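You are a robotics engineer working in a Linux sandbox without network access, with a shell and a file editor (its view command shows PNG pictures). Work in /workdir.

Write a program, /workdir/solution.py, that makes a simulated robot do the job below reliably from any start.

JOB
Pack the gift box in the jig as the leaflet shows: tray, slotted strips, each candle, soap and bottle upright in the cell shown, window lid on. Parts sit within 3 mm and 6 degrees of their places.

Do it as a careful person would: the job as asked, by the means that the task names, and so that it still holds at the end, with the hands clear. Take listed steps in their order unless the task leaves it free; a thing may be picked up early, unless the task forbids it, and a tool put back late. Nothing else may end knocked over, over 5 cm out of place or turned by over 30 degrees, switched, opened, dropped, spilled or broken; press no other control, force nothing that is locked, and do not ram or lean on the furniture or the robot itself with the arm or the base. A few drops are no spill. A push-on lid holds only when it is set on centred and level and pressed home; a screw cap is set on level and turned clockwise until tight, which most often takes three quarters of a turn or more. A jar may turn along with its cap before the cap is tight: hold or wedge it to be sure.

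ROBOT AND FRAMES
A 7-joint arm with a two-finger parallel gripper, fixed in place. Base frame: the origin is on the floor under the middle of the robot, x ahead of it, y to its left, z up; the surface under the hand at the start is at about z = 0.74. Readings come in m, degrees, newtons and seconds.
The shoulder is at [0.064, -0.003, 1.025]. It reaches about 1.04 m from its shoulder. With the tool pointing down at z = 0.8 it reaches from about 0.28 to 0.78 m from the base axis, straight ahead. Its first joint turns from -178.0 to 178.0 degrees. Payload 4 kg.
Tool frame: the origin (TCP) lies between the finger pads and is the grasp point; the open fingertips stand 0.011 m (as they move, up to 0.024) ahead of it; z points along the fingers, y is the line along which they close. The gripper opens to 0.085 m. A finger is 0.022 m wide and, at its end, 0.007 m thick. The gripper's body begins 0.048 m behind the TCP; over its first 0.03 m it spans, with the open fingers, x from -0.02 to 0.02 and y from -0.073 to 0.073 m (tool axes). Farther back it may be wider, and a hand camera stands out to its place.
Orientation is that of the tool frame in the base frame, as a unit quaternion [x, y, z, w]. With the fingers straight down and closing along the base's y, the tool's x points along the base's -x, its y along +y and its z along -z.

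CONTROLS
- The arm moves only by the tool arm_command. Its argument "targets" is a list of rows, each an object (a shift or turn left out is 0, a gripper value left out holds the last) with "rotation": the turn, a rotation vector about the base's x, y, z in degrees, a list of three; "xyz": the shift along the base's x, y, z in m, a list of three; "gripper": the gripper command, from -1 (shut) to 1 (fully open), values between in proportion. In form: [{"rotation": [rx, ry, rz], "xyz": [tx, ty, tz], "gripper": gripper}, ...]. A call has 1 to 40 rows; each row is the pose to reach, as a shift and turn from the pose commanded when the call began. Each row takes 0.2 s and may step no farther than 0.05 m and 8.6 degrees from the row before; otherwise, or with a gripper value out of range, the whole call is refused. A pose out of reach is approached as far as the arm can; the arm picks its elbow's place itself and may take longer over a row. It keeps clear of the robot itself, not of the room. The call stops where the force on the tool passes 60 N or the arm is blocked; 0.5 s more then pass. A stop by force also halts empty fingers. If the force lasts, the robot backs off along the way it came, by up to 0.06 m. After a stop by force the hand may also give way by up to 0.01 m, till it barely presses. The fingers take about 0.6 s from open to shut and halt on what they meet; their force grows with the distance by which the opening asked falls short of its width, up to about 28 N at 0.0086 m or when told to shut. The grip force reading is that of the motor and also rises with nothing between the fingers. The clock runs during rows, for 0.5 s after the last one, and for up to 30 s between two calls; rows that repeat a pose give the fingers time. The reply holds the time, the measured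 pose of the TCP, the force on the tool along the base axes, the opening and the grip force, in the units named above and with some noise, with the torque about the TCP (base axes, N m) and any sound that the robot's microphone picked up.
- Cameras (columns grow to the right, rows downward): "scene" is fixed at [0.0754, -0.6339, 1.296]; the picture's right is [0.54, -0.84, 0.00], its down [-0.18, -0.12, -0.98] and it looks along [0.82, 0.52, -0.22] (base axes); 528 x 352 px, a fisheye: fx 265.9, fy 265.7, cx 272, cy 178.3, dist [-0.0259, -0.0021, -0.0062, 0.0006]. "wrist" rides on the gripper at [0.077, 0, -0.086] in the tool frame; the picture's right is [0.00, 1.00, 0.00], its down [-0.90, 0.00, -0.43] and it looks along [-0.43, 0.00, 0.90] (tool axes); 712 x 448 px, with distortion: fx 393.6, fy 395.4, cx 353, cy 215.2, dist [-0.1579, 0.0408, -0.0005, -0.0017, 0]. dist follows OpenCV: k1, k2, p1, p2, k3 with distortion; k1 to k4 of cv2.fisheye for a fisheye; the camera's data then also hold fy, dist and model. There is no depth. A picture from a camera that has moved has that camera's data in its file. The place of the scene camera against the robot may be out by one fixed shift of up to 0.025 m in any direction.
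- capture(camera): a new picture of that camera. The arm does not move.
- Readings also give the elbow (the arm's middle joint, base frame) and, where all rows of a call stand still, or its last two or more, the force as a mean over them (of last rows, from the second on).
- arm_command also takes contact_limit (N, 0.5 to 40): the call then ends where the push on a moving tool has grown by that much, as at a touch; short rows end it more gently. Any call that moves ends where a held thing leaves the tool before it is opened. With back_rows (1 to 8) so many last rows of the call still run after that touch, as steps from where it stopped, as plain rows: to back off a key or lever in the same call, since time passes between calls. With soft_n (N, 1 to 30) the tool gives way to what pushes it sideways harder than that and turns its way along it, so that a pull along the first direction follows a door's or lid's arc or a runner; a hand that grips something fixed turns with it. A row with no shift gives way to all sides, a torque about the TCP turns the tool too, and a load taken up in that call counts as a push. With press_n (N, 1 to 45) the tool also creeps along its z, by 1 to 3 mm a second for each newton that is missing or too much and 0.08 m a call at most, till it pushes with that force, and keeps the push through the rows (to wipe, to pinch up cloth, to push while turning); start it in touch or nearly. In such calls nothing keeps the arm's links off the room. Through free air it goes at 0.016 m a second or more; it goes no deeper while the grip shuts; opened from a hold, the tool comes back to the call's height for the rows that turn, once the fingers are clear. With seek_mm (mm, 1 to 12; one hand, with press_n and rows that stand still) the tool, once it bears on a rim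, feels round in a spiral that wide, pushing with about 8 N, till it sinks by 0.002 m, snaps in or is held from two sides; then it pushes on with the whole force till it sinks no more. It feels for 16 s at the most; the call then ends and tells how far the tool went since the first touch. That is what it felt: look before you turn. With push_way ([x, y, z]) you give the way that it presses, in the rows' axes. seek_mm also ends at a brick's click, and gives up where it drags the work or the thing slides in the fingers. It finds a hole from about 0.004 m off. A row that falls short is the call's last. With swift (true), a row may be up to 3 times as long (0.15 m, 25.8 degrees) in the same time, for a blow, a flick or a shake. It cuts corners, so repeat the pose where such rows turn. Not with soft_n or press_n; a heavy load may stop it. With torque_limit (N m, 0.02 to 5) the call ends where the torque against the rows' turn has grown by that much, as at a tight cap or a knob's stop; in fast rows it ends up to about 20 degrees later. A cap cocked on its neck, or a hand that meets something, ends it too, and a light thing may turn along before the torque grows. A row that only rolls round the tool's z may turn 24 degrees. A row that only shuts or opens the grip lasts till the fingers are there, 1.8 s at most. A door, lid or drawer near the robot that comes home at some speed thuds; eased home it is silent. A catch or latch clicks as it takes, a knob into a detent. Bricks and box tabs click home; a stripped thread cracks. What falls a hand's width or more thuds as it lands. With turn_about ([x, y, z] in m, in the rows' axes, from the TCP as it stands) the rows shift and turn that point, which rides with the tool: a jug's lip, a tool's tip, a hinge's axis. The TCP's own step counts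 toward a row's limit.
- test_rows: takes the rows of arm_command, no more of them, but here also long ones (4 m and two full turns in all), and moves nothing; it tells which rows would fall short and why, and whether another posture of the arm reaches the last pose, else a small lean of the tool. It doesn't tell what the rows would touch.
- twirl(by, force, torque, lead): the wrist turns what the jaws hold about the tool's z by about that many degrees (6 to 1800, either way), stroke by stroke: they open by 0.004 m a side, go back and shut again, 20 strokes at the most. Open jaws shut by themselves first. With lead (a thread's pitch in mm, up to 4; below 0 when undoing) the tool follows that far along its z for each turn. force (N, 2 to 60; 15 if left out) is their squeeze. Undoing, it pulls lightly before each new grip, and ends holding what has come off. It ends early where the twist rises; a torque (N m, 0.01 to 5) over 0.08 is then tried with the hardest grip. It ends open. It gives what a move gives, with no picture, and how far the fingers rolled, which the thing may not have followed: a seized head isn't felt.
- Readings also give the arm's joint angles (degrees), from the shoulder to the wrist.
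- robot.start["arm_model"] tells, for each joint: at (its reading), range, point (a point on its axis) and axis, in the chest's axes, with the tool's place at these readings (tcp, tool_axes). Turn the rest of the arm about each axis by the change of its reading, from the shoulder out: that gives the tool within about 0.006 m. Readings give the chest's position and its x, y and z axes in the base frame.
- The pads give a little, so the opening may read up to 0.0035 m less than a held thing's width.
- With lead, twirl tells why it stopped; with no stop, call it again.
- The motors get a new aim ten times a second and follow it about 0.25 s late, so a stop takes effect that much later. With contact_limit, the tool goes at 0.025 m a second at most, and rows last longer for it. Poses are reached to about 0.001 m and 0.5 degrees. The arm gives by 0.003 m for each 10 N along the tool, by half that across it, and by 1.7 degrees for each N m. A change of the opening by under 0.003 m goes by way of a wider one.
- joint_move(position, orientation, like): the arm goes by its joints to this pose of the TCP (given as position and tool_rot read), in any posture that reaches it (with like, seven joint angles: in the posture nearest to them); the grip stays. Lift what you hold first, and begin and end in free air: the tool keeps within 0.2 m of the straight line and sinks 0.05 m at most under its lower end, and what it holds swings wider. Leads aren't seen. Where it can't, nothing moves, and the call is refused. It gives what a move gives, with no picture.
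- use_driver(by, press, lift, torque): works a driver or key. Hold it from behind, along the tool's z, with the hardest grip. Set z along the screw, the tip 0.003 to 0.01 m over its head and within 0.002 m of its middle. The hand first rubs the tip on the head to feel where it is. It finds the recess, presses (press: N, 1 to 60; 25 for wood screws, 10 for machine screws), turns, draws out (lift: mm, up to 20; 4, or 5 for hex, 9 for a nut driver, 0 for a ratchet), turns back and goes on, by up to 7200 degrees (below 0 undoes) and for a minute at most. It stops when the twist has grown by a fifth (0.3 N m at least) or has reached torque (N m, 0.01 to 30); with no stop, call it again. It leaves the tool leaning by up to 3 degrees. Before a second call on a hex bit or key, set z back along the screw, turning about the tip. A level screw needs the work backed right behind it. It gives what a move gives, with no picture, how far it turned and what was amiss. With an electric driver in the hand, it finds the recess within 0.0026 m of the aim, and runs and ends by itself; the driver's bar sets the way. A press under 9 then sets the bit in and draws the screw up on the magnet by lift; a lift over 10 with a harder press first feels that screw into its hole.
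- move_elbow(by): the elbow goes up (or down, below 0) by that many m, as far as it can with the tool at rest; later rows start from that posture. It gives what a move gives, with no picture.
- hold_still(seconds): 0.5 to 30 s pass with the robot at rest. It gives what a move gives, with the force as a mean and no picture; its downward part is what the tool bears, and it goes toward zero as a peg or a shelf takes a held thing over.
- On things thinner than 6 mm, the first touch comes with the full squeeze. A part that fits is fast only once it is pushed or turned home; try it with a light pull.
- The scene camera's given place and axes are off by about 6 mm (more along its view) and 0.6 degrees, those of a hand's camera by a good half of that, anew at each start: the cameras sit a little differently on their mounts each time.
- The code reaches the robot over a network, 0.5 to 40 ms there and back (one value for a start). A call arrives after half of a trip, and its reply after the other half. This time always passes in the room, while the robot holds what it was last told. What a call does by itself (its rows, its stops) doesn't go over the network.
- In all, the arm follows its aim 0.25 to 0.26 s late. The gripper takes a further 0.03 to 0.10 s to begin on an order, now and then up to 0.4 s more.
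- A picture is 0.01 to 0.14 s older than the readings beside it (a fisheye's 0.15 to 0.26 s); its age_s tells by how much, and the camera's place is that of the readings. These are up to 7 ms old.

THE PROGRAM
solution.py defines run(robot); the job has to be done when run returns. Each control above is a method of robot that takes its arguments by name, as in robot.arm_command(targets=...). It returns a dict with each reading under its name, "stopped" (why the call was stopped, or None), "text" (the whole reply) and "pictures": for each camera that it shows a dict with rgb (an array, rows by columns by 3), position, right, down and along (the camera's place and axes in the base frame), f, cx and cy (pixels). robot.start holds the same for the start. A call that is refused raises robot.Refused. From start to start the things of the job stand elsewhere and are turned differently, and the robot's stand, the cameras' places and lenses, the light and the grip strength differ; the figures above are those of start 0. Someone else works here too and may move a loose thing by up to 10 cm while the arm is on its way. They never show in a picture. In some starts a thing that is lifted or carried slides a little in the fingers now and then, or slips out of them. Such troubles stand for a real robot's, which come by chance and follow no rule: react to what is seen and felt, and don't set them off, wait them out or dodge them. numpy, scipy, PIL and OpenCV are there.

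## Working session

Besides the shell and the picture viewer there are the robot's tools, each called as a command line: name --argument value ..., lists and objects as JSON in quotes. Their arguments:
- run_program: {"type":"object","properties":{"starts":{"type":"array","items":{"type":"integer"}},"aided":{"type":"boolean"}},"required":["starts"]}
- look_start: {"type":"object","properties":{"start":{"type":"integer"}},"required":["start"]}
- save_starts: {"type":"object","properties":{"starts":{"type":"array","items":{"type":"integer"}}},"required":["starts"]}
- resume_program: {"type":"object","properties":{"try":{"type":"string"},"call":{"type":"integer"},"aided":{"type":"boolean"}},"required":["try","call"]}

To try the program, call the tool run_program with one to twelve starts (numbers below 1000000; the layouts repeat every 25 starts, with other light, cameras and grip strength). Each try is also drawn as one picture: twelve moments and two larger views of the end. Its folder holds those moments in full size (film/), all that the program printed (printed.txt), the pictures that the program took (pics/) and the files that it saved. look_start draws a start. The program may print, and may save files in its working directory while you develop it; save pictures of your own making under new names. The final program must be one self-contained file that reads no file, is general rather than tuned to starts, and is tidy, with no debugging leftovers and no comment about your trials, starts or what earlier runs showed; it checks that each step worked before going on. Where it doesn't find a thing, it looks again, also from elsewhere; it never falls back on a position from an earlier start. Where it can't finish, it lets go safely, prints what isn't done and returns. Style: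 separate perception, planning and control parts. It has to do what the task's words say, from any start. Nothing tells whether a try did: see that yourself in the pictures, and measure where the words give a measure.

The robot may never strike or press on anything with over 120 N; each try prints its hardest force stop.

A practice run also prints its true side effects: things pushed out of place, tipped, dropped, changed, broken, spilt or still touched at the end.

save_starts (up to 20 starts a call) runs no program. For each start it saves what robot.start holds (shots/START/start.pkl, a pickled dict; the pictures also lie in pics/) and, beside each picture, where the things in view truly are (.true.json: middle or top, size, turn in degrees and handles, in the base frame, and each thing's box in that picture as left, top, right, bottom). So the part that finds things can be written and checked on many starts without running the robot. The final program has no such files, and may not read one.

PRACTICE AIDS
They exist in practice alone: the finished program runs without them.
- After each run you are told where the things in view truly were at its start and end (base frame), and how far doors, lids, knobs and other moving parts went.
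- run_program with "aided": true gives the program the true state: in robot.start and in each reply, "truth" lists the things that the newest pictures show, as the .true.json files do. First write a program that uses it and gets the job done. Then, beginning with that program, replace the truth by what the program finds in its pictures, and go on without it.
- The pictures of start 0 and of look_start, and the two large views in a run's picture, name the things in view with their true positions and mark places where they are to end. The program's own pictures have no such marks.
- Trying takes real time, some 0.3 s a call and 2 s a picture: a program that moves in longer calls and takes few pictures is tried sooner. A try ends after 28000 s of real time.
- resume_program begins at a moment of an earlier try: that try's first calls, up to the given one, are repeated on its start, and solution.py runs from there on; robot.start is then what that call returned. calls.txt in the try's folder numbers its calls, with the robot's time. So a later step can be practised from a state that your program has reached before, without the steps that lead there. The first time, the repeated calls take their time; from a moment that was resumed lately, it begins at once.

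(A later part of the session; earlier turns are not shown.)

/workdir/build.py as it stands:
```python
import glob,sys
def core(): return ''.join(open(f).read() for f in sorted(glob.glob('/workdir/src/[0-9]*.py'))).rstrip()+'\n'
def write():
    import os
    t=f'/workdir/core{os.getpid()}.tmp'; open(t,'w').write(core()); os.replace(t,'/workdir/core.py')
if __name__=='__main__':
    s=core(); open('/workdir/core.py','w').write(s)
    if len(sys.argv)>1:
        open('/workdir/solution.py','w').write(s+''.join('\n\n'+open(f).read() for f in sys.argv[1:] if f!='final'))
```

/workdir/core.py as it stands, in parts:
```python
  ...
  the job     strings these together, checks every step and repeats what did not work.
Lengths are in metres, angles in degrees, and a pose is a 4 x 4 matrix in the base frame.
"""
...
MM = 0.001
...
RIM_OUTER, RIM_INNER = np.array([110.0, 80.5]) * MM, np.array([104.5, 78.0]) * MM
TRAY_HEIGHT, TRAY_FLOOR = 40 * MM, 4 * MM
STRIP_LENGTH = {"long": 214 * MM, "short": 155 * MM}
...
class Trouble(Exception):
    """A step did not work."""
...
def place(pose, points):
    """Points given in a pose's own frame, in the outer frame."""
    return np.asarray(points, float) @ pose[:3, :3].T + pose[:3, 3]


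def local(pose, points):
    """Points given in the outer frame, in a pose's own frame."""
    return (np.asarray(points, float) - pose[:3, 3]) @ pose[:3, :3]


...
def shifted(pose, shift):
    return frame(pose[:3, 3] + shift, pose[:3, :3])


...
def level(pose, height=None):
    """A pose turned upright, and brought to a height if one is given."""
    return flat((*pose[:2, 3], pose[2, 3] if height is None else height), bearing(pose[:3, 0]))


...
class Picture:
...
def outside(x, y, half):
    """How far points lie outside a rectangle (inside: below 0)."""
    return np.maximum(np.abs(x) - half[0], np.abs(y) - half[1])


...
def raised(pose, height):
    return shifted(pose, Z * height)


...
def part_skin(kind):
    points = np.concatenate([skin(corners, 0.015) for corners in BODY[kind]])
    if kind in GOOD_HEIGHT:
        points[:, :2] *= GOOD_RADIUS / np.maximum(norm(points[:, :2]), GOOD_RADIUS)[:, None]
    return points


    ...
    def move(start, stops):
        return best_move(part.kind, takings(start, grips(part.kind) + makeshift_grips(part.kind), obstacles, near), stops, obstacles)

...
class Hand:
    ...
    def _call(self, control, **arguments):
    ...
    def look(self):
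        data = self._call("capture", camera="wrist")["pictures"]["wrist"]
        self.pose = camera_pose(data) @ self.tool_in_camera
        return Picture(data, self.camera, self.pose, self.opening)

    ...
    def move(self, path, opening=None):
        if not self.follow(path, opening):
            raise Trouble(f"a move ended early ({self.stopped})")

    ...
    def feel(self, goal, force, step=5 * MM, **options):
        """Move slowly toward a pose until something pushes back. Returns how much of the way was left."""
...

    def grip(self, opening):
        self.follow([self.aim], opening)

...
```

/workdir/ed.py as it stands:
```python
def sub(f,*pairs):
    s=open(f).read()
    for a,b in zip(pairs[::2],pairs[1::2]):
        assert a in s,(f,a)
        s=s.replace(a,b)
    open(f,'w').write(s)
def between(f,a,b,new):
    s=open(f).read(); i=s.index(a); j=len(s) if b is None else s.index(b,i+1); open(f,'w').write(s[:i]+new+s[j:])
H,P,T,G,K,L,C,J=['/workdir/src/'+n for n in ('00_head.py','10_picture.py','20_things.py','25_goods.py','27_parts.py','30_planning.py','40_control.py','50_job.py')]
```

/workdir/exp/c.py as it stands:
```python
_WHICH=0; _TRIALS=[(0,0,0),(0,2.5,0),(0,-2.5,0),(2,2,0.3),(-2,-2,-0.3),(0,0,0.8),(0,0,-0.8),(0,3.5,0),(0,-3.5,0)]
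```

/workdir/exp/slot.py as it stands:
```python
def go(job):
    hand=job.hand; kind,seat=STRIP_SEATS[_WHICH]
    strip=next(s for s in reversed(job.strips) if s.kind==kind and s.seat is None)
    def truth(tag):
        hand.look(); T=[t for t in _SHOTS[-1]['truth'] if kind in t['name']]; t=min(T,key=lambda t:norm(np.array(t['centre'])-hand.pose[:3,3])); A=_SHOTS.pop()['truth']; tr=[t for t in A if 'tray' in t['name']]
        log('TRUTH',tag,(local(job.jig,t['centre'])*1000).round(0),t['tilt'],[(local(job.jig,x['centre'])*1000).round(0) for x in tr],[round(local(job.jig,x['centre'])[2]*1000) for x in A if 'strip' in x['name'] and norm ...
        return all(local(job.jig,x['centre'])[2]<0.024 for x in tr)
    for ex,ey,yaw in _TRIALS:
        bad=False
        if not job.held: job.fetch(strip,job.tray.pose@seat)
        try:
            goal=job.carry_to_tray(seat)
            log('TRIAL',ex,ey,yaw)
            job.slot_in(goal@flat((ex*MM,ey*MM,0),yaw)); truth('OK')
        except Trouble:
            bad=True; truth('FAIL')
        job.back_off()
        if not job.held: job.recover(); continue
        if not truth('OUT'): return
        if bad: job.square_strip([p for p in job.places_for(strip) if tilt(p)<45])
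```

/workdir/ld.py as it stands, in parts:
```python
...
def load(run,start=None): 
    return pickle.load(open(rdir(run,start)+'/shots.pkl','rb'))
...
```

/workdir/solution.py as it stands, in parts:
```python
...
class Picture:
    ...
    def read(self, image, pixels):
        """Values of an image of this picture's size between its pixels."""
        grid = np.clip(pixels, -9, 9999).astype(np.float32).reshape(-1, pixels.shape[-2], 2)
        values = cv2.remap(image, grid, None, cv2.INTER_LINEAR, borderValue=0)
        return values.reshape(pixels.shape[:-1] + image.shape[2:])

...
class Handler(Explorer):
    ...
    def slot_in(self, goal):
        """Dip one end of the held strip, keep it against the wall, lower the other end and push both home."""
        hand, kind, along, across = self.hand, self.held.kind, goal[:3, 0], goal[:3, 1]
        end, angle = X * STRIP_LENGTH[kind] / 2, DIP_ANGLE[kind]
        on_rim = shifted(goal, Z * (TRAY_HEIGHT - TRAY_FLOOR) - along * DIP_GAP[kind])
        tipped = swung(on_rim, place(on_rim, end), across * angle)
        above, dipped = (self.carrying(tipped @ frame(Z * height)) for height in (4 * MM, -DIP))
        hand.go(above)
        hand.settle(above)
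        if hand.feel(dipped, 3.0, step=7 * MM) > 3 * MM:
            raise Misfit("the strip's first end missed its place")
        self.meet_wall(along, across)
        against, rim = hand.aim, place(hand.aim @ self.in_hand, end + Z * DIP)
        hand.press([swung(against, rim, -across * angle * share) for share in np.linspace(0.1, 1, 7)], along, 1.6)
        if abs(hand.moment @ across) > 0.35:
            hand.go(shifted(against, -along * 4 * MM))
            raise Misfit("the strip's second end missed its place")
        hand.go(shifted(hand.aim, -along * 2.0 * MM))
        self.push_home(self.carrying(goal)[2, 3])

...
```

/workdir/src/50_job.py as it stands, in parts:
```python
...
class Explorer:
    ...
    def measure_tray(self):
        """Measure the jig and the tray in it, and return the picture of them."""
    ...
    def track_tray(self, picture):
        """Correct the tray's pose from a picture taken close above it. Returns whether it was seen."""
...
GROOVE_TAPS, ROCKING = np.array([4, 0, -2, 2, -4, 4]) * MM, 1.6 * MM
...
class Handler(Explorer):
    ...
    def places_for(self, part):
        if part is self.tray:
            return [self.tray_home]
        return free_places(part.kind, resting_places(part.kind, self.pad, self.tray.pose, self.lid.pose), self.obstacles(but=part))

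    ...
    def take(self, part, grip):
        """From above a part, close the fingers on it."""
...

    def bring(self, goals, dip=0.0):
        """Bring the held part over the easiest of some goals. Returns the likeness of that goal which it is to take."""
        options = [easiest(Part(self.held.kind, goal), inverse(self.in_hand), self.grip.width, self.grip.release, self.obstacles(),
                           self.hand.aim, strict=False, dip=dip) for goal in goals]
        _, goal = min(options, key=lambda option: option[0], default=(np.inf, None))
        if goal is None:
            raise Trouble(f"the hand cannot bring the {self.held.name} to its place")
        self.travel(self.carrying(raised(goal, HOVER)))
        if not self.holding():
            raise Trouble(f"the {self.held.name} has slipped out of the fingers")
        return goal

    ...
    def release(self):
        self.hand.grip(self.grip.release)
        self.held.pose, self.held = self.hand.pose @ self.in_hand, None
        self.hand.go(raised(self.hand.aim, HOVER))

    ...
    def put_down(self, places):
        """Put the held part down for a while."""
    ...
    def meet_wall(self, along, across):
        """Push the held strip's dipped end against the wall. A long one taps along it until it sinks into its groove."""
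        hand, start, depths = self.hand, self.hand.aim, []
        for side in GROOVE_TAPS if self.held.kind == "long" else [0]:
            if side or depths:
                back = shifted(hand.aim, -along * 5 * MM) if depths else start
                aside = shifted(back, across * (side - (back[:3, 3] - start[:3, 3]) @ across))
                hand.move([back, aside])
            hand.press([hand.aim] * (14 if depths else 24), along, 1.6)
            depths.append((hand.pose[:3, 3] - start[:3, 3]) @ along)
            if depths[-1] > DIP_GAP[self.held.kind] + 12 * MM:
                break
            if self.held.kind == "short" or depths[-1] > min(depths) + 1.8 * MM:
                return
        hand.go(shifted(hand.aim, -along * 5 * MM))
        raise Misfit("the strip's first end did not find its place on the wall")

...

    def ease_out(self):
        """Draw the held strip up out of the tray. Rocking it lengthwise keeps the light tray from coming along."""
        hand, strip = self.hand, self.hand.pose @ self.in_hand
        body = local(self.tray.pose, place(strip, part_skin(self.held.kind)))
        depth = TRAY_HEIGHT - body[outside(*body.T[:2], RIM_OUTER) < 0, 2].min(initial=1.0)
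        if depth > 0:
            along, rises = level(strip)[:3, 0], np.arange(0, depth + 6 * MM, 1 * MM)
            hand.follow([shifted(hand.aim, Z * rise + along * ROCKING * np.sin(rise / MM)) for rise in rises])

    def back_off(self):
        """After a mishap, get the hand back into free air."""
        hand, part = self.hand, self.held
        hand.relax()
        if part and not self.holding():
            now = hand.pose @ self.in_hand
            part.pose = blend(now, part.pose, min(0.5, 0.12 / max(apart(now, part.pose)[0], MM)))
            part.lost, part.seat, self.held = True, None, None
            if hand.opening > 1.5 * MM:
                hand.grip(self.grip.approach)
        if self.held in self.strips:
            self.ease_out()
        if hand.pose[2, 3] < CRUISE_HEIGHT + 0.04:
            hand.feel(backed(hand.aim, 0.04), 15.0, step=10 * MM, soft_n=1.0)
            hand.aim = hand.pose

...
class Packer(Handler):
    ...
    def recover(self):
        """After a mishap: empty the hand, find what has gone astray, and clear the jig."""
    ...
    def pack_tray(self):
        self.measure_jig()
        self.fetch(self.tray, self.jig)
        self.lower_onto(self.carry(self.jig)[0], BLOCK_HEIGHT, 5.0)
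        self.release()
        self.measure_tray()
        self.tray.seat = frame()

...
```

```bash
cd /workdir && grep "WEIGHT" runs/044_start5/log.txt | cut -c1-200
```

```text
WEIGHT empty 1.0 [0.05, 0.02, 0.1]
WEIGHT empty 2.0 [-0.04, -0.05, 0.23]
WEIGHT empty 2.0 [0.16, -0.12, 0.17]
WEIGHT empty2 1.0 [-0.09, -0.05, -0.14]
WEIGHT empty2 2.0 [-0.01, 0.15, -0.07]
WEIGHT empty2 2.0 [-0.1, 0.1, -0.11]
WEIGHT tray 1.0 [0.01, 0.06, -0.52]
WEIGHT tray 2.0 [-0.03, 0.17, -0.48]
WEIGHT tray 2.0 [-0.02, 0.14, -0.62]
WEIGHT empty3 1.0 [0.12, 0.04, 0.01]
WEIGHT empty3 2.0 [-0.08, 0.01, -0.1]
WEIGHT empty3 2.0 [0.11, 0.04, 0.06]
WEIGHT strip 1.0 [-0.07, 0.22, -0.07]
WEIGHT strip 2.0 [0.08, 0.1, 0.0]
WEIGHT strip 2.0 [-0.05, -0.14, -0.26]
```

```bash
cd /workdir && cat > e.py <<'E'
from ed import *
between(J,'    def ease_out','    def back_off','')
sub(J,'''    def bring(self, goals, dip=0.0):
        """Bring the held part over the easiest of some goals. Returns the likeness of that goal which it is to take."""
''','''    def ease_out(self):
        """If the held strip is in the tray, rock it on its way out, and make sure that the light tray stays behind."""
        hand, strip, pose = self.hand, self.held, self.hand.pose @ self.in_hand
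        body = local(self.tray.pose, place(pose, part_skin(strip.kind)))
        depth = TRAY_HEIGHT - body[outside(*body.T[:2], RIM_OUTER) < 0, 2].min(initial=1.0)
        if depth < 5 * MM:
            return
        along = level(pose)[:3, 0]
        hand.move([shifted(hand.aim, Z * rise + along * ROCKING * np.sin(rise / MM)) for rise in np.arange(0, depth + 6 * MM, MM)])
        hand.go(raised(hand.aim, 0.03))
        if hand.load() > TRAY_WEIGHT * 0.7 and not self.track_tray(hand.look()):
            hand.feel(raised(hand.aim, -depth - 0.04), 3.0)
            self.release()
            strip.lost, self.tray.lost, self.tray.seat = True, True, None
            raise Trouble(f"the tray came up with the {strip.name}")

    def bring(self, goals, dip=0.0):
        """Bring the held part over the easiest of some goals. Returns the likeness of that goal which it is to take."""
        if self.held in self.strips:
            self.ease_out()
''')
sub(C,'''    def grip(self, opening):''','''    def load(self):
        """The weight that hangs on the hand."""
        return -self._call("hold_still", seconds=3.0)["mean force"][2]

    def grip(self, opening):''')
sub(H,'TRAY_HEIGHT, TRAY_FLOOR = 40 * MM, 4 * MM','TRAY_HEIGHT, TRAY_FLOOR, TRAY_WEIGHT = 40 * MM, 4 * MM, 0.5',
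 'Lengths are in metres, angles in degrees, and','Lengths are in metres, angles in degrees, forces in newtons, and')
sub('exp/slot.py',"""        job.back_off()
""","""        try: job.back_off()
        except Trouble: truth('CAME'); job.recover(); continue
""","if not truth('OUT'): return","""if not truth('OUT'):
            job.put_down(job.places_for(strip))
            try: job.measure_tray()
            except Trouble:
                job.recover()
                if job.tray.seat is None: job.pack_tray()
            continue""")
E
python3 e.py && echo '_WHICH=0; _TRIALS=[(0,-2.5,0),(2,2,0.3),(-2,-2,-0.3),(0,0,0.8),(0,0,-0.8),(0,3.5,0),(0,-3.5,0),(0,0,1.3)]' > exp/c.py && python3 res.py 30 5 s05 exp/slot.py exp/c.py
```

```text
try 030_start5 call 51
```

resume_program --try "030_start5" --call 51 --aided true

```text
start 5: the program ran to its end; ended at 445 s after 206 calls; force stops 0; side effects: gift long1 is still touched; picture: runs/045_start5/film.png
truly, at the start (base frame, m): kraft tray middle [0.677, 0.334, 0.766], turned -46.0 degrees; long strip middle [0.103, 0.681, 0.762], turned -51.0 degrees; long strip middle [0.129, 0.701, 0.762], turned -51.0 degrees; short strip middle [0.026, 0.618, 0.762], turned -51.0 degrees; short strip middle [0.052, 0.639, 0.762], turned -51.0 degrees; short strip middle [0.078, 0.66, 0.762], turned -51.0 degrees; green candle middle [0.239, 0.399, 0.766], turned -60.0 degrees; oil bottle middle [0.541, 0.251, 0.776], turned -95.0 degrees; pink soap middle [0.603, 0.215, 0.773], turned -46.0 degrees; green candle middle [0.636, 0.167, 0.772], turned 44.0 degrees; oil bottle middle [0.434, 0.152, 0.774], turned -158.0 degrees; pink soap middle [0.596, 0.519, 0.767], turned -67.0 degrees; green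 candle middle [0.777, 0.147, 0.766], turned 64.0 degrees; oil bottle middle [0.611, 0.065, 0.774], turned -167.0 degrees; pink soap middle [0.424, 0.277, 0.773], turned 0.0 degrees; green candle middle [0.341, 0.327, 0.766], turned 143.0 degrees
truly, at the end (base frame, m): kraft tray middle [0.384, 0.506, 0.774], turned -45.0 degrees; long strip middle [0.103, 0.681, 0.762], turned -51.0 degrees; long strip middle [0.137, 0.707, 0.771], turned -51.0 degrees; short strip middle [0.026, 0.618, 0.762], turned -51.0 degrees; short strip middle [0.052, 0.639, 0.762], turned -51.0 degrees; short strip middle [0.078, 0.66, 0.762], turned -51.0 degrees; green candle middle [0.239, 0.399, 0.766], turned -60.0 degrees; oil bottle middle [0.541, 0.251, 0.776], turned -95.0 degrees; pink soap middle [0.603, 0.215, 0.773], turned -46.0 degrees; green candle middle [0.636, 0.167, 0.772], turned 44.0 degrees; oil bottle middle [0.434, 0.152, 0.774], turned -158.0 degrees; pink soap middle [0.596, 0.519, 0.767], turned -67.0 degrees; green candle middle [0.777, 0.147, 0.766], turned 64.0 degrees; oil bottle middle [0.611, 0.065, 0.774], turned -167.0 degrees; pink soap middle [0.424, 0.277, 0.773], turned 0.0 degrees; green candle middle [0.341, 0.327, 0.766], turned 143.0 degrees
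```

```bash
cd /workdir; grep "TRIAL\|TRUTH\|TROUBLE\|slot_in.*>press\|Error" runs/045_start5/log.txt | sed 's/slot_in>meet_wall>//; s/ e\[[^]]*\]//' | cut -c1-130
```

```text
TRIAL 0 -2.5 0
#64 t101 press n24 0.3 p[43.1 28.2 80.6] F[-1.2 -0.2 0.2] M[-0.01 -0.04 0.03] w2.7 
#66 t105 press n14 0.1 p[42.5 24.3 80. ] F[-2.2 0.8 -0.4] M[0.02 -0.06 0.02] w2.7 
#68 t110 press n14 0.3 p[42.7 21.8 80.6] F[-1.2 -0.5 -1. ] M[-0.02 -0.02 0.04] w2.7 
#70 t114 press n14 0.2 p[46.2 26.1 80.7] F[-1.9 -0.4 -0.7] M[-0.01 -0.06 0.03] w2.7 
#71 t116 slot_in>press n7 0.4 p[43. 26.1 73.6] F[0.5 0.1 -0. ] M[-0.04 0.01 0.05] w2.7 
TRUTH OK [1. 26. 22.] 0 [array([0., 0., 20.])] [22]
TRUTH OUT [-1. 26. 90.] 3 [array([-2., -0., 20.])] [90]
TRIAL 2 2 0.3
#88 t144 press n24 0.4 p[41.9 32.2 80.1] F[-1.4 -0.4 -0.3] M[0.02 -0.05 -0.02] w2.7 
#90 t148 press n14 0.4 p[41.9 28.6 80. ] F[-1. 0.5 1. ] M[-0.01 -0.08 -0.01] w2.7 
#92 t153 press n14 0.1 p[45.2 26.5 80.4] F[-2. -0.4 -0.3] M[-0.04 -0.08 -0.02] w2.7 
#93 t154 slot_in>press n7 0.5 p[41.7 26.2 73.7] F[-2. -0.9 -1. ] M[0.02 -0.05 -0.01] w2.7 
TRUTH OK [-0. 26. 22.] 0 [array([-1., 0., 20.])] [22]
TRUTH OUT [-2. 27. 94.] 0 [array([0., 0., 20.])] [94]
TRIAL -2 -2 -0.3
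#107 t181 press n24 0.3 p[43. 28.5 79.5] F[-1.2 -0.8 -0.4] M[0.03 -0.06 -0.05] w2.7 
#109 t185 press n14 0.2 p[43.7 24.9 79.6] F[-1.9 -0.4 0.3] M[0.01 -0.08 -0.03] w2.7 
#111 t189 press n14 0.2 p[43.6 22.6 79.4] F[-1.2 -0.4 -1.6] M[0.01 -0.08 0.01] w2.7 
#113 t193 press n14 0.2 p[46.5 26.8 79.2] F[-2.1 0.5 -0.6] M[-0.04 -0.01 0. ] w2.7 
#114 t195 slot_in>press n7 0.3 p[43.5 26.4 72.4] F[-1.5 -0.4 -0.8] M[0.01 -0.05 0.03] w2.7 
TRUTH OK [2. 27. 22.] 0 [array([0., 0., 20.])] [22]
TRUTH OUT [-0. 28. 94.] 0 [array([1., 1., 20.])] [94]
TRIAL 0 0 0.8
#128 t222 press n24 0.5 p[44.7 31.3 79.4] F[-1.8 -1.5 -0. ] M[0.04 -0.03 -0.02] w2.7 
#130 t226 press n14 0.1 p[43.7 27.9 78.9] F[-1.5 -0.5 -0.3] M[0.01 -0.02 0.02] w2.7 
#132 t230 press n14 0.0 p[47.2 25.5 79.4] F[-1.7 -0.2 0.5] M[-0.04 -0.06 -0.02] w2.7 
#133 t232 slot_in>press n7 0.8 p[43.4 25.4 75.5] F[-0.3 1.8 -4.7] M[-0.11 -0.48 0. ] w2.7 
TROUBLE the strip's second end missed its place | slot_in
TRUTH FAIL [1. 25. 52.] 4 [array([0., 0., 20.])] [52]
TRUTH OUT [4. 25. 98.] 2 [array([0., 0., 20.])] [98]
TRIAL 0 0 -0.8
#154 t266 press n24 0.4 p[42. 29.8 81.7] F[-2. 2.4 -1.4] M[-0.12 -0.13 -0.11] w3.4 
#156 t270 press n14 0.3 p[45.4 26.3 81.6] F[-3.6 1. -0.2] M[-0.02 -0.13 -0.04] w2.8 
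#157 t272 slot_in>press n7 0.4 p[40.9 26. 74.7] F[-3. 0.9 -0.1] M[0.01 -0.18 -0.14] w2.9 
#160 t275 slot_in>push_home>press n2 0.3 p[40.1 26.9 72.5] F[-0.8 4.3 -3.1] M[-0.12 -0.26 -0.12] w2.9 
#161 t276 slot_in>push_home>press n2 0.1 p[39.8 26.5 72.5] F[1. 1.7 -1. ] M[-0.08 -0.15 -0.21] w2.9 
#162 t276 slot_in>push_home>press n2 0.5 p[38.4 25.5 72.5] F[1. -1.9 -3.1] M[0.01 -0.11 -0.1 ] w2.9 
#163 t277 slot_in>push_home>press n2 0.2 p[38.5 25.6 72.5] F[-1.8 -1.8 -2.3] M[0.04 -0.02 -0.02] w2.9 
#165 t279 slot_in>push_home>press n2 0.6 p[38.7 27.1 71.9] F[1.4 2.8 -4.3] M[-0.09 -0.09 -0.21] w3.2 
#166 t280 slot_in>push_home>press n2 0.2 p[37.8 27.2 71.7] F[2.7 1. -2.5] M[-0.03 -0.28 -0.24] w3.2 
#167 t281 slot_in>push_home>press n2 0.6 p[38.2 25.3 71.7] F[2.2 -4.3 -0.6] M[0.04 -0.05 -0.09] w3.2 
#168 t282 slot_in>push_home>press n2 0.1 p[38.3 25. 71.2] F[-0.8 -1.7 -3.1] M[0.07 -0.19 -0.11] w3.2 
#170 t284 slot_in>push_home>press n2 0.4 p[39.3 27.2 65.5] F[0.4 2.5 -1.6] M[-0.08 -0.07 -0.17] w3.2 
#171 t285 slot_in>push_home>press n2 0.2 p[38.5 26.3 65.1] F[5. 1.6 -1.7] M[-0.05 -0.19 -0.21] w3.2 
TRUTH OK [-2. 27. 22.] 0 [array([-1., 0., 20.])] [22]
TRUTH OUT [-2. 29. 93.] 1 [array([-1., 0., 20.])] [93]
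TRIAL 0 3.5 0
#185 t311 press n24 0.1 p[43.6 34.4 81.2] F[-1. -0.1 0.4] M[0.01 -0.04 0.02] w3.0 
#187 t315 press n14 0.1 p[43.6 30.3 80.9] F[-1.2 0.6 -0.6] M[-0. -0.04 -0.07] w3.0 
#189 t319 press n14 0.2 p[44.6 28.4 81.4] F[-1.8 1.1 -1.1] M[-0.04 -0.04 0.05] w3.0 
#191 t323 press n14 0.2 p[44.4 32.3 81.8] F[-1.5 -0.1 -0.4] M[-0. -0.04 0. ] w3.0 
#193 t328 press n14 0.2 p[47.8 26.2 81.5] F[-0.9 -1.2 0.1] M[0.06 -0.08 -0.06] w3.0 
#194 t330 slot_in>press n7 0.2 p[44.2 26.1 74.5] F[-2.4 0.6 0. ] M[0.01 -0.09 -0.01] w3.0 
TRUTH OK [2. 27. 22.] 0 [array([0., 0., 20.])] [22]
TRUTH OUT [0. 27. 92.] 0 [array([0., 0., 20.])] [92]
TRIAL 0 -3.5 0
#209 t356 press n24 0.4 p[46.9 26.9 81.8] F[-0.1 -0.2 -0.1] M[0.01 -0.05 0.05] w3.0 
#211 t361 press n14 0.2 p[43.6 24. 82.1] F[-0.5 -0.8 1.1] M[0. -0.05 -0.02] w3.0 
#213 t365 press n14 0.2 p[44.2 21.1 82. ] F[-1.2 -1.7 -0.5] M[0.02 -0.03 0.05] w3.0 
#215 t369 press n14 0.0 p[44.9 25.8 82.3] F[-1.4 1.3 -0.1] M[-0.04 -0.04 0.04] w3.0 
#217 t373 press n14 0.0 p[44.9 19.2 81.9] F[-1.6 0.9 0.1] M[-0.02 -0.02 0.04] w3.0 
#219 t378 press n14 0.2 p[46.6 26.9 82.2] F[-1.8 -0.6 -0.4] M[0.02 -0.12 -0.02] w3.0 
#220 t380 slot_in>press n7 0.3 p[43.9 27. 75.2] F[-1.6 -0.2 -1. ] M[0. -0.01 0.01] w3.0 
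TRUTH OK [2. 27. 22.] 0 [array([1., 1., 20.])] [22]
TRUTH OUT [1. 28. 93.] 0 [array([1., 1., 20.])] [93]
TRIAL 0 0 1.3
#235 t406 press n24 0.3 p[43.6 32.2 81.8] F[-2.1 0.7 0. ] M[-0.03 -0.05 0.05] w3.0 
#237 t411 press n14 0.2 p[44.1 27.8 81.9] F[-1. 0.2 0.3] M[0.03 -0.07 -0.04] w3.0 
#239 t415 press n14 0.2 p[44.2 26.2 81.7] F[-1.7 0.2 -0.3] M[-0.01 -0.09 0. ] w3.0 
#241 t419 press n14 0.0 p[43.8 30.5 81.8] F[-1.4 1.3 1.2] M[0. -0.03 0.02] w3.0 
#243 t423 press n14 0.1 p[44.9 23.6 81.8] F[-1.7 0.2 0.6] M[0.01 -0.13 0.01] w3.0 
#245 t428 press n14 0.2 p[45.3 32.2 82.1] F[-2.5 0.7 -0.8] M[-0.03 -0.06 0.04] w3.0 
TROUBLE the strip's first end did not find its place on the wall | slot_in>meet_wall
TRUTH FAIL [-2. 31. 59.] 6 [array([1., 1., 20.])] [59]
TRUTH OUT [0. 31. 104.] 6 [array([1., 1., 20.])] [104]
```

```bash
cd /workdir && sed -i 's/min(depths) + 1.8 \* MM/min(depths) + 2.3 * MM/' src/50_job.py && echo '_WHICH=3; _TRIALS=[(0,0,0),(3,0,0),(-3,0,0),(0,1.5,0),(0,-1.5,0),(2,1,0.5),(-2,-1,-0.5),(4,0,0),(-4,0,0)]' > exp/c.py && python3 res.py 30 5 s08 exp/slot.py exp/c.py
```

```text
try 030_start5 call 106
```

resume_program --try "030_start5" --call 106 --aided true

```text
start 5: the program ran to its end; ended at 438 s after 162 calls; force stops 0; side effects: gift cross1 is still touched; picture: runs/046_start5/film.png
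truly, at the start (base frame, m): kraft tray middle [0.677, 0.334, 0.766], turned -46.0 degrees; long strip middle [0.103, 0.681, 0.762], turned -51.0 degrees; long strip middle [0.129, 0.701, 0.762], turned -51.0 degrees; short strip middle [0.026, 0.618, 0.762], turned -51.0 degrees; short strip middle [0.052, 0.639, 0.762], turned -51.0 degrees; short strip middle [0.078, 0.66, 0.762], turned -51.0 degrees; green candle middle [0.239, 0.399, 0.766], turned -60.0 degrees; oil bottle middle [0.541, 0.251, 0.776], turned -95.0 degrees; pink soap middle [0.603, 0.215, 0.773], turned -46.0 degrees; green candle middle [0.636, 0.167, 0.772], turned 44.0 degrees; oil bottle middle [0.434, 0.152, 0.774], turned -158.0 degrees; pink soap middle [0.596, 0.519, 0.767], turned -67.0 degrees; green candle middle [0.777, 0.147, 0.766], turned 64.0 degrees; oil bottle middle [0.611, 0.065, 0.774], turned -167.0 degrees; pink soap middle [0.424, 0.277, 0.773], turned 0.0 degrees; green candle middle [0.341, 0.327, 0.766], turned 143.0 degrees
truly, at the end (base frame, m): kraft tray middle [0.39, 0.514, 0.774], turned -45.0 degrees; long strip middle [0.371, 0.496, 0.776], turned -45.0 degrees; long strip middle [0.409, 0.533, 0.776], turned -45.0 degrees; short strip middle [0.026, 0.618, 0.762], turned -51.0 degrees; short strip middle [0.39, 0.514, 0.849], turned -135.0 degrees; short strip middle [0.353, 0.552, 0.776], turned -135.0 degrees; green candle middle [0.239, 0.399, 0.766], turned -60.0 degrees; oil bottle middle [0.541, 0.251, 0.776], turned -95.0 degrees; pink soap middle [0.603, 0.215, 0.773], turned -46.0 degrees; green candle middle [0.636, 0.167, 0.772], turned 44.0 degrees; oil bottle middle [0.434, 0.152, 0.774], turned -158.0 degrees; oil bottle middle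 [0.611, 0.065, 0.774], turned -167.0 degrees; pink soap middle [0.424, 0.277, 0.773], turned 0.0 degrees; green candle middle [0.341, 0.327, 0.766], turned 143.0 degrees; pink soap middle [0.517, 0.117, 0.773], turned 90.0 degrees; window lid middle [0.222, 0.776, 0.787], turned -51.0 degrees
```

```bash
cd /workdir; grep "TRIAL\|TRUTH\|TROUBLE\|slot_in.*>press\|Error" runs/046_start5/log.txt | sed 's/slot_in>meet_wall>//; s/ e\[[^]]*\]//' | cut -c1-130
```

```text
TRIAL 0 0 0
#119 t177 press n24 0.3 p[1.2 16.3 81.1] F[-1.3 -0.1 0. ] M[0.02 -0.07 0.02] w3.0 
#120 t179 slot_in>press n7 0.3 p[1. 12. 69.7] F[-6. 1.2 -0.8] M[-0.01 -0.14 0.01] w3.0 
#123 t181 slot_in>push_home>press n2 0.4 p[1.4 10.8 65.8] F[-4.9 0.9 -1.6] M[0.02 -0.16 -0.01] w3.0 
#124 t182 slot_in>push_home>press n2 0.1 p[0.4 10.7 64.5] F[-4.2 0.6 -0.5] M[-0. -0.2 0.02] w3.0 
#126 t184 slot_in>push_home>press n2 0.0 p[-0.5 11.7 58.2] F[-5.1 0.9 -2.7] M[-0. -0. 0.02] w3.0 
#127 t185 slot_in>push_home>press n2 0.3 p[-1.6 11.6 57. ] F[-3.1 1. -1.1] M[-0.04 -0.02 0.04] w3.0 
#128 t186 slot_in>push_home>press n2 0.1 p[-2.6 9.3 55.8] F[-0.2 1.8 0.3] M[0.02 -0.02 0.01] w3.0 
TRUTH OK [-2. 3. 22.] 0 [array([-2., 2., 20.])] [22, 22, 22, 22]
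TRUTH OUT [-2. 2. 94.] 0 [array([-1., 3., 20.])] [22, 22, 94, 22]
TRIAL 3 0 0
#140 t210 press n24 0.2 p[-1. 18.5 81.9] F[-1.5 0.1 -0.2] M[0.02 -0.03 0.01] w3.0 
#141 t212 slot_in>press n7 0.3 p[-1.2 14.1 69.5] F[-3.8 1. 0.9] M[-0.03 -0.08 0.03] w3.0 
TRUTH OK [-2. 4. 23.] 1 [array([-2., 4., 20.])] [22, 22, 23, 22]
TRUTH OUT [-2. 2. 95.] 1 [array([-2., 4., 20.])] [22, 22, 95, 22]
TRIAL -3 0 0
#155 t238 press n24 0.6 p[-1.1 18.4 81.6] F[-1.9 -0.3 -1.1] M[-0. -0.01 -0.02] w3.0 
#156 t240 slot_in>press n7 0.2 p[-1.2 14.5 69.5] F[-2.2 -0.3 -0.5] M[-0. -0.13 0.06] w3.0 
#159 t243 slot_in>push_home>press n2 0.1 p[-1.1 13.9 66.7] F[-4.3 -0.2 -3.9] M[-0.01 0.04 0.03] w3.0 
#160 t244 slot_in>push_home>press n2 0.3 p[-1.3 13.5 66.2] F[-1.2 1.8 -1.3] M[-0.01 0.03 0.01] w3.0 
#161 t245 slot_in>push_home>press n2 0.3 p[-1.5 12.4 65.2] F[0.8 2.5 0.2] M[-0.03 0.08 -0.01] w3.0 
TRUTH OK [-3. 4. 22.] 0 [array([-2., 4., 20.])] [22, 22, 22, 22]
TRUTH OUT [-4. 3. 95.] 0 [array([-2., 5., 20.])] [28, 22, 95, 24]
TRIAL 0 1.5 0
#174 t270 press n24 0.2 p[-2.4 19.2 80.9] F[-1.5 -0.2 -0. ] M[0.01 -0.06 -0.01] w3.0 
#175 t272 slot_in>press n7 0.3 p[-1.8 15.2 68.7] F[-4.5 0.1 -0.4] M[-0.04 -0.15 -0.01] w3.0 
TRUTH OK [-2. 6. 22.] 0 [array([-2., 5., 20.])] [22, 22, 22, 22]
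TRUTH OUT [-2. 4. 94.] 1 [array([-2., 5., 20.])] [22, 22, 94, 22]
TRIAL 0 -1.5 0
#189 t298 press n24 0.3 p[0.3 19.8 81.5] F[-1.1 0.7 0.1] M[-0. -0.04 0.02] w3.0 
#190 t300 slot_in>press n7 0.3 p[-0.1 15.7 69.9] F[-4. 0.1 -0.4] M[-0.02 -0.18 0.02] w3.0 
TRUTH OK [-0. 7. 23.] 1 [array([-2., 5., 20.])] [23, 23, 23, 23]
TRUTH OUT [-0. 5. 94.] 1 [array([-1., 6., 20.])] [22, 22, 94, 22]
TRIAL 2 1 0.5
#205 t326 press n24 0.4 p[-1. 20.5 81.5] F[-1.7 0.3 -0.2] M[-0.02 -0.08 0.02] w3.0 
#206 t328 slot_in>press n7 0.5 p[-0.9 16.8 69.3] F[-4.3 0.8 -0.3] M[0.03 -0.13 0.01] w3.0 
#209 t331 slot_in>push_home>press n2 0.0 p[-0.9 15.9 66.4] F[-3.5 -0. -1.8] M[0.01 -0.01 -0.02] w3.0 
#210 t332 slot_in>push_home>press n2 0.2 p[-1. 15.9 66. ] F[-4.1 2. -2.2] M[-0.04 -0.06 -0. ] w3.0 
#211 t333 slot_in>push_home>press n2 0.3 p[-2.2 15.2 65.3] F[0.4 1.2 -1.3] M[-0.04 0.09 -0.04] w3.0 
#212 t334 slot_in>push_home>press n2 0.2 p[-0.4 14. 62. ] F[-0.8 -1. -1. ] M[-0.03 -0.01 -0.05] w3.0 
TRUTH OK [-0. 7. 22.] 0 [array([-1., 6., 20.])] [22, 22, 22, 22]
TRUTH OUT [-0. 5. 94.] 0 [array([-0., 7., 20.])] [22, 22, 94, 22]
TRIAL -2 -1 -0.5
#225 t359 press n24 0.1 p[1.5 21.7 81.8] F[-1.6 -0.9 0.9] M[-0.01 0.01 0. ] w3.0 
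#226 t361 slot_in>press n7 0.6 p[1.2 17.3 70.1] F[-5.3 -0.3 -1.4] M[0.01 -0.15 0.03] w3.0 
TRUTH OK [1. 8. 22.] 0 [array([0., 7., 20.])] [22, 22, 22, 22]
TRUTH OUT [1. 7. 94.] 0 [array([0., 7., 20.])] [22, 22, 94, 22]
TRIAL 4 0 0
#240 t387 press n24 0.4 p[1.9 22.5 80.7] F[-2.1 0.1 -1.5] M[0.01 -0.01 0.06] w3.0 
#241 t389 slot_in>press n7 0.3 p[1.9 17.8 68.7] F[-4.5 -0.1 -1.7] M[-0.01 -0.18 0.03] w3.0 
TRUTH OK [1. 9. 22.] 0 [array([0., 9., 20.])] [22, 22, 22, 22]
TRUTH OUT [0. 7. 94.] 0 [array([0., 9., 20.])] [22, 22, 94, 22]
TRIAL -4 0 0
#256 t416 press n24 0.3 p[0.7 22.9 81.5] F[-1.2 0.4 -0.5] M[-0.04 -0.01 -0. ] w3.0 
#257 t418 slot_in>press n7 0.3 p[1. 19. 68.8] F[-4.5 0.4 -0.2] M[-0.03 -0.13 0.02] w3.0 
#260 t420 slot_in>push_home>press n2 0.0 p[1.2 17.6 64.8] F[-5.1 1.3 -1.9] M[-0. -0.06 0.01] w3.0 
#261 t421 slot_in>push_home>press n2 0.1 p[0.6 18.4 63.2] F[-4.9 -0.6 -1.4] M[-0.06 -0.1 -0.03] w3.0 
TRUTH OK [-0. 12. 22.] 0 [array([-0., 11., 20.])] [22, 22, 22, 22]
TRUTH OUT [-0. 11. 95.] 0 [array([-0., 11., 20.])] [22, 22, 95, 22]
```

```bash
cd /workdir && cat > e.py <<'E'
from ed import *
sub(J,'for share in np.linspace(0.1, 1, 7)], along, 1.6)','for share in np.linspace(0.1, 1.45, 10).clip(0, 1)], along, 1.6)')
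E
python3 e.py && python3 build.py final && python3 -c "import ast;ast.parse(open('solution.py').read())" && wc solution.py && cp solution.py sol_first.py
```

```text
  2512  15553 124590 solution.py
```

```bash
cd /workdir && python3 build.py dev.py
```

```text
(no output)
```

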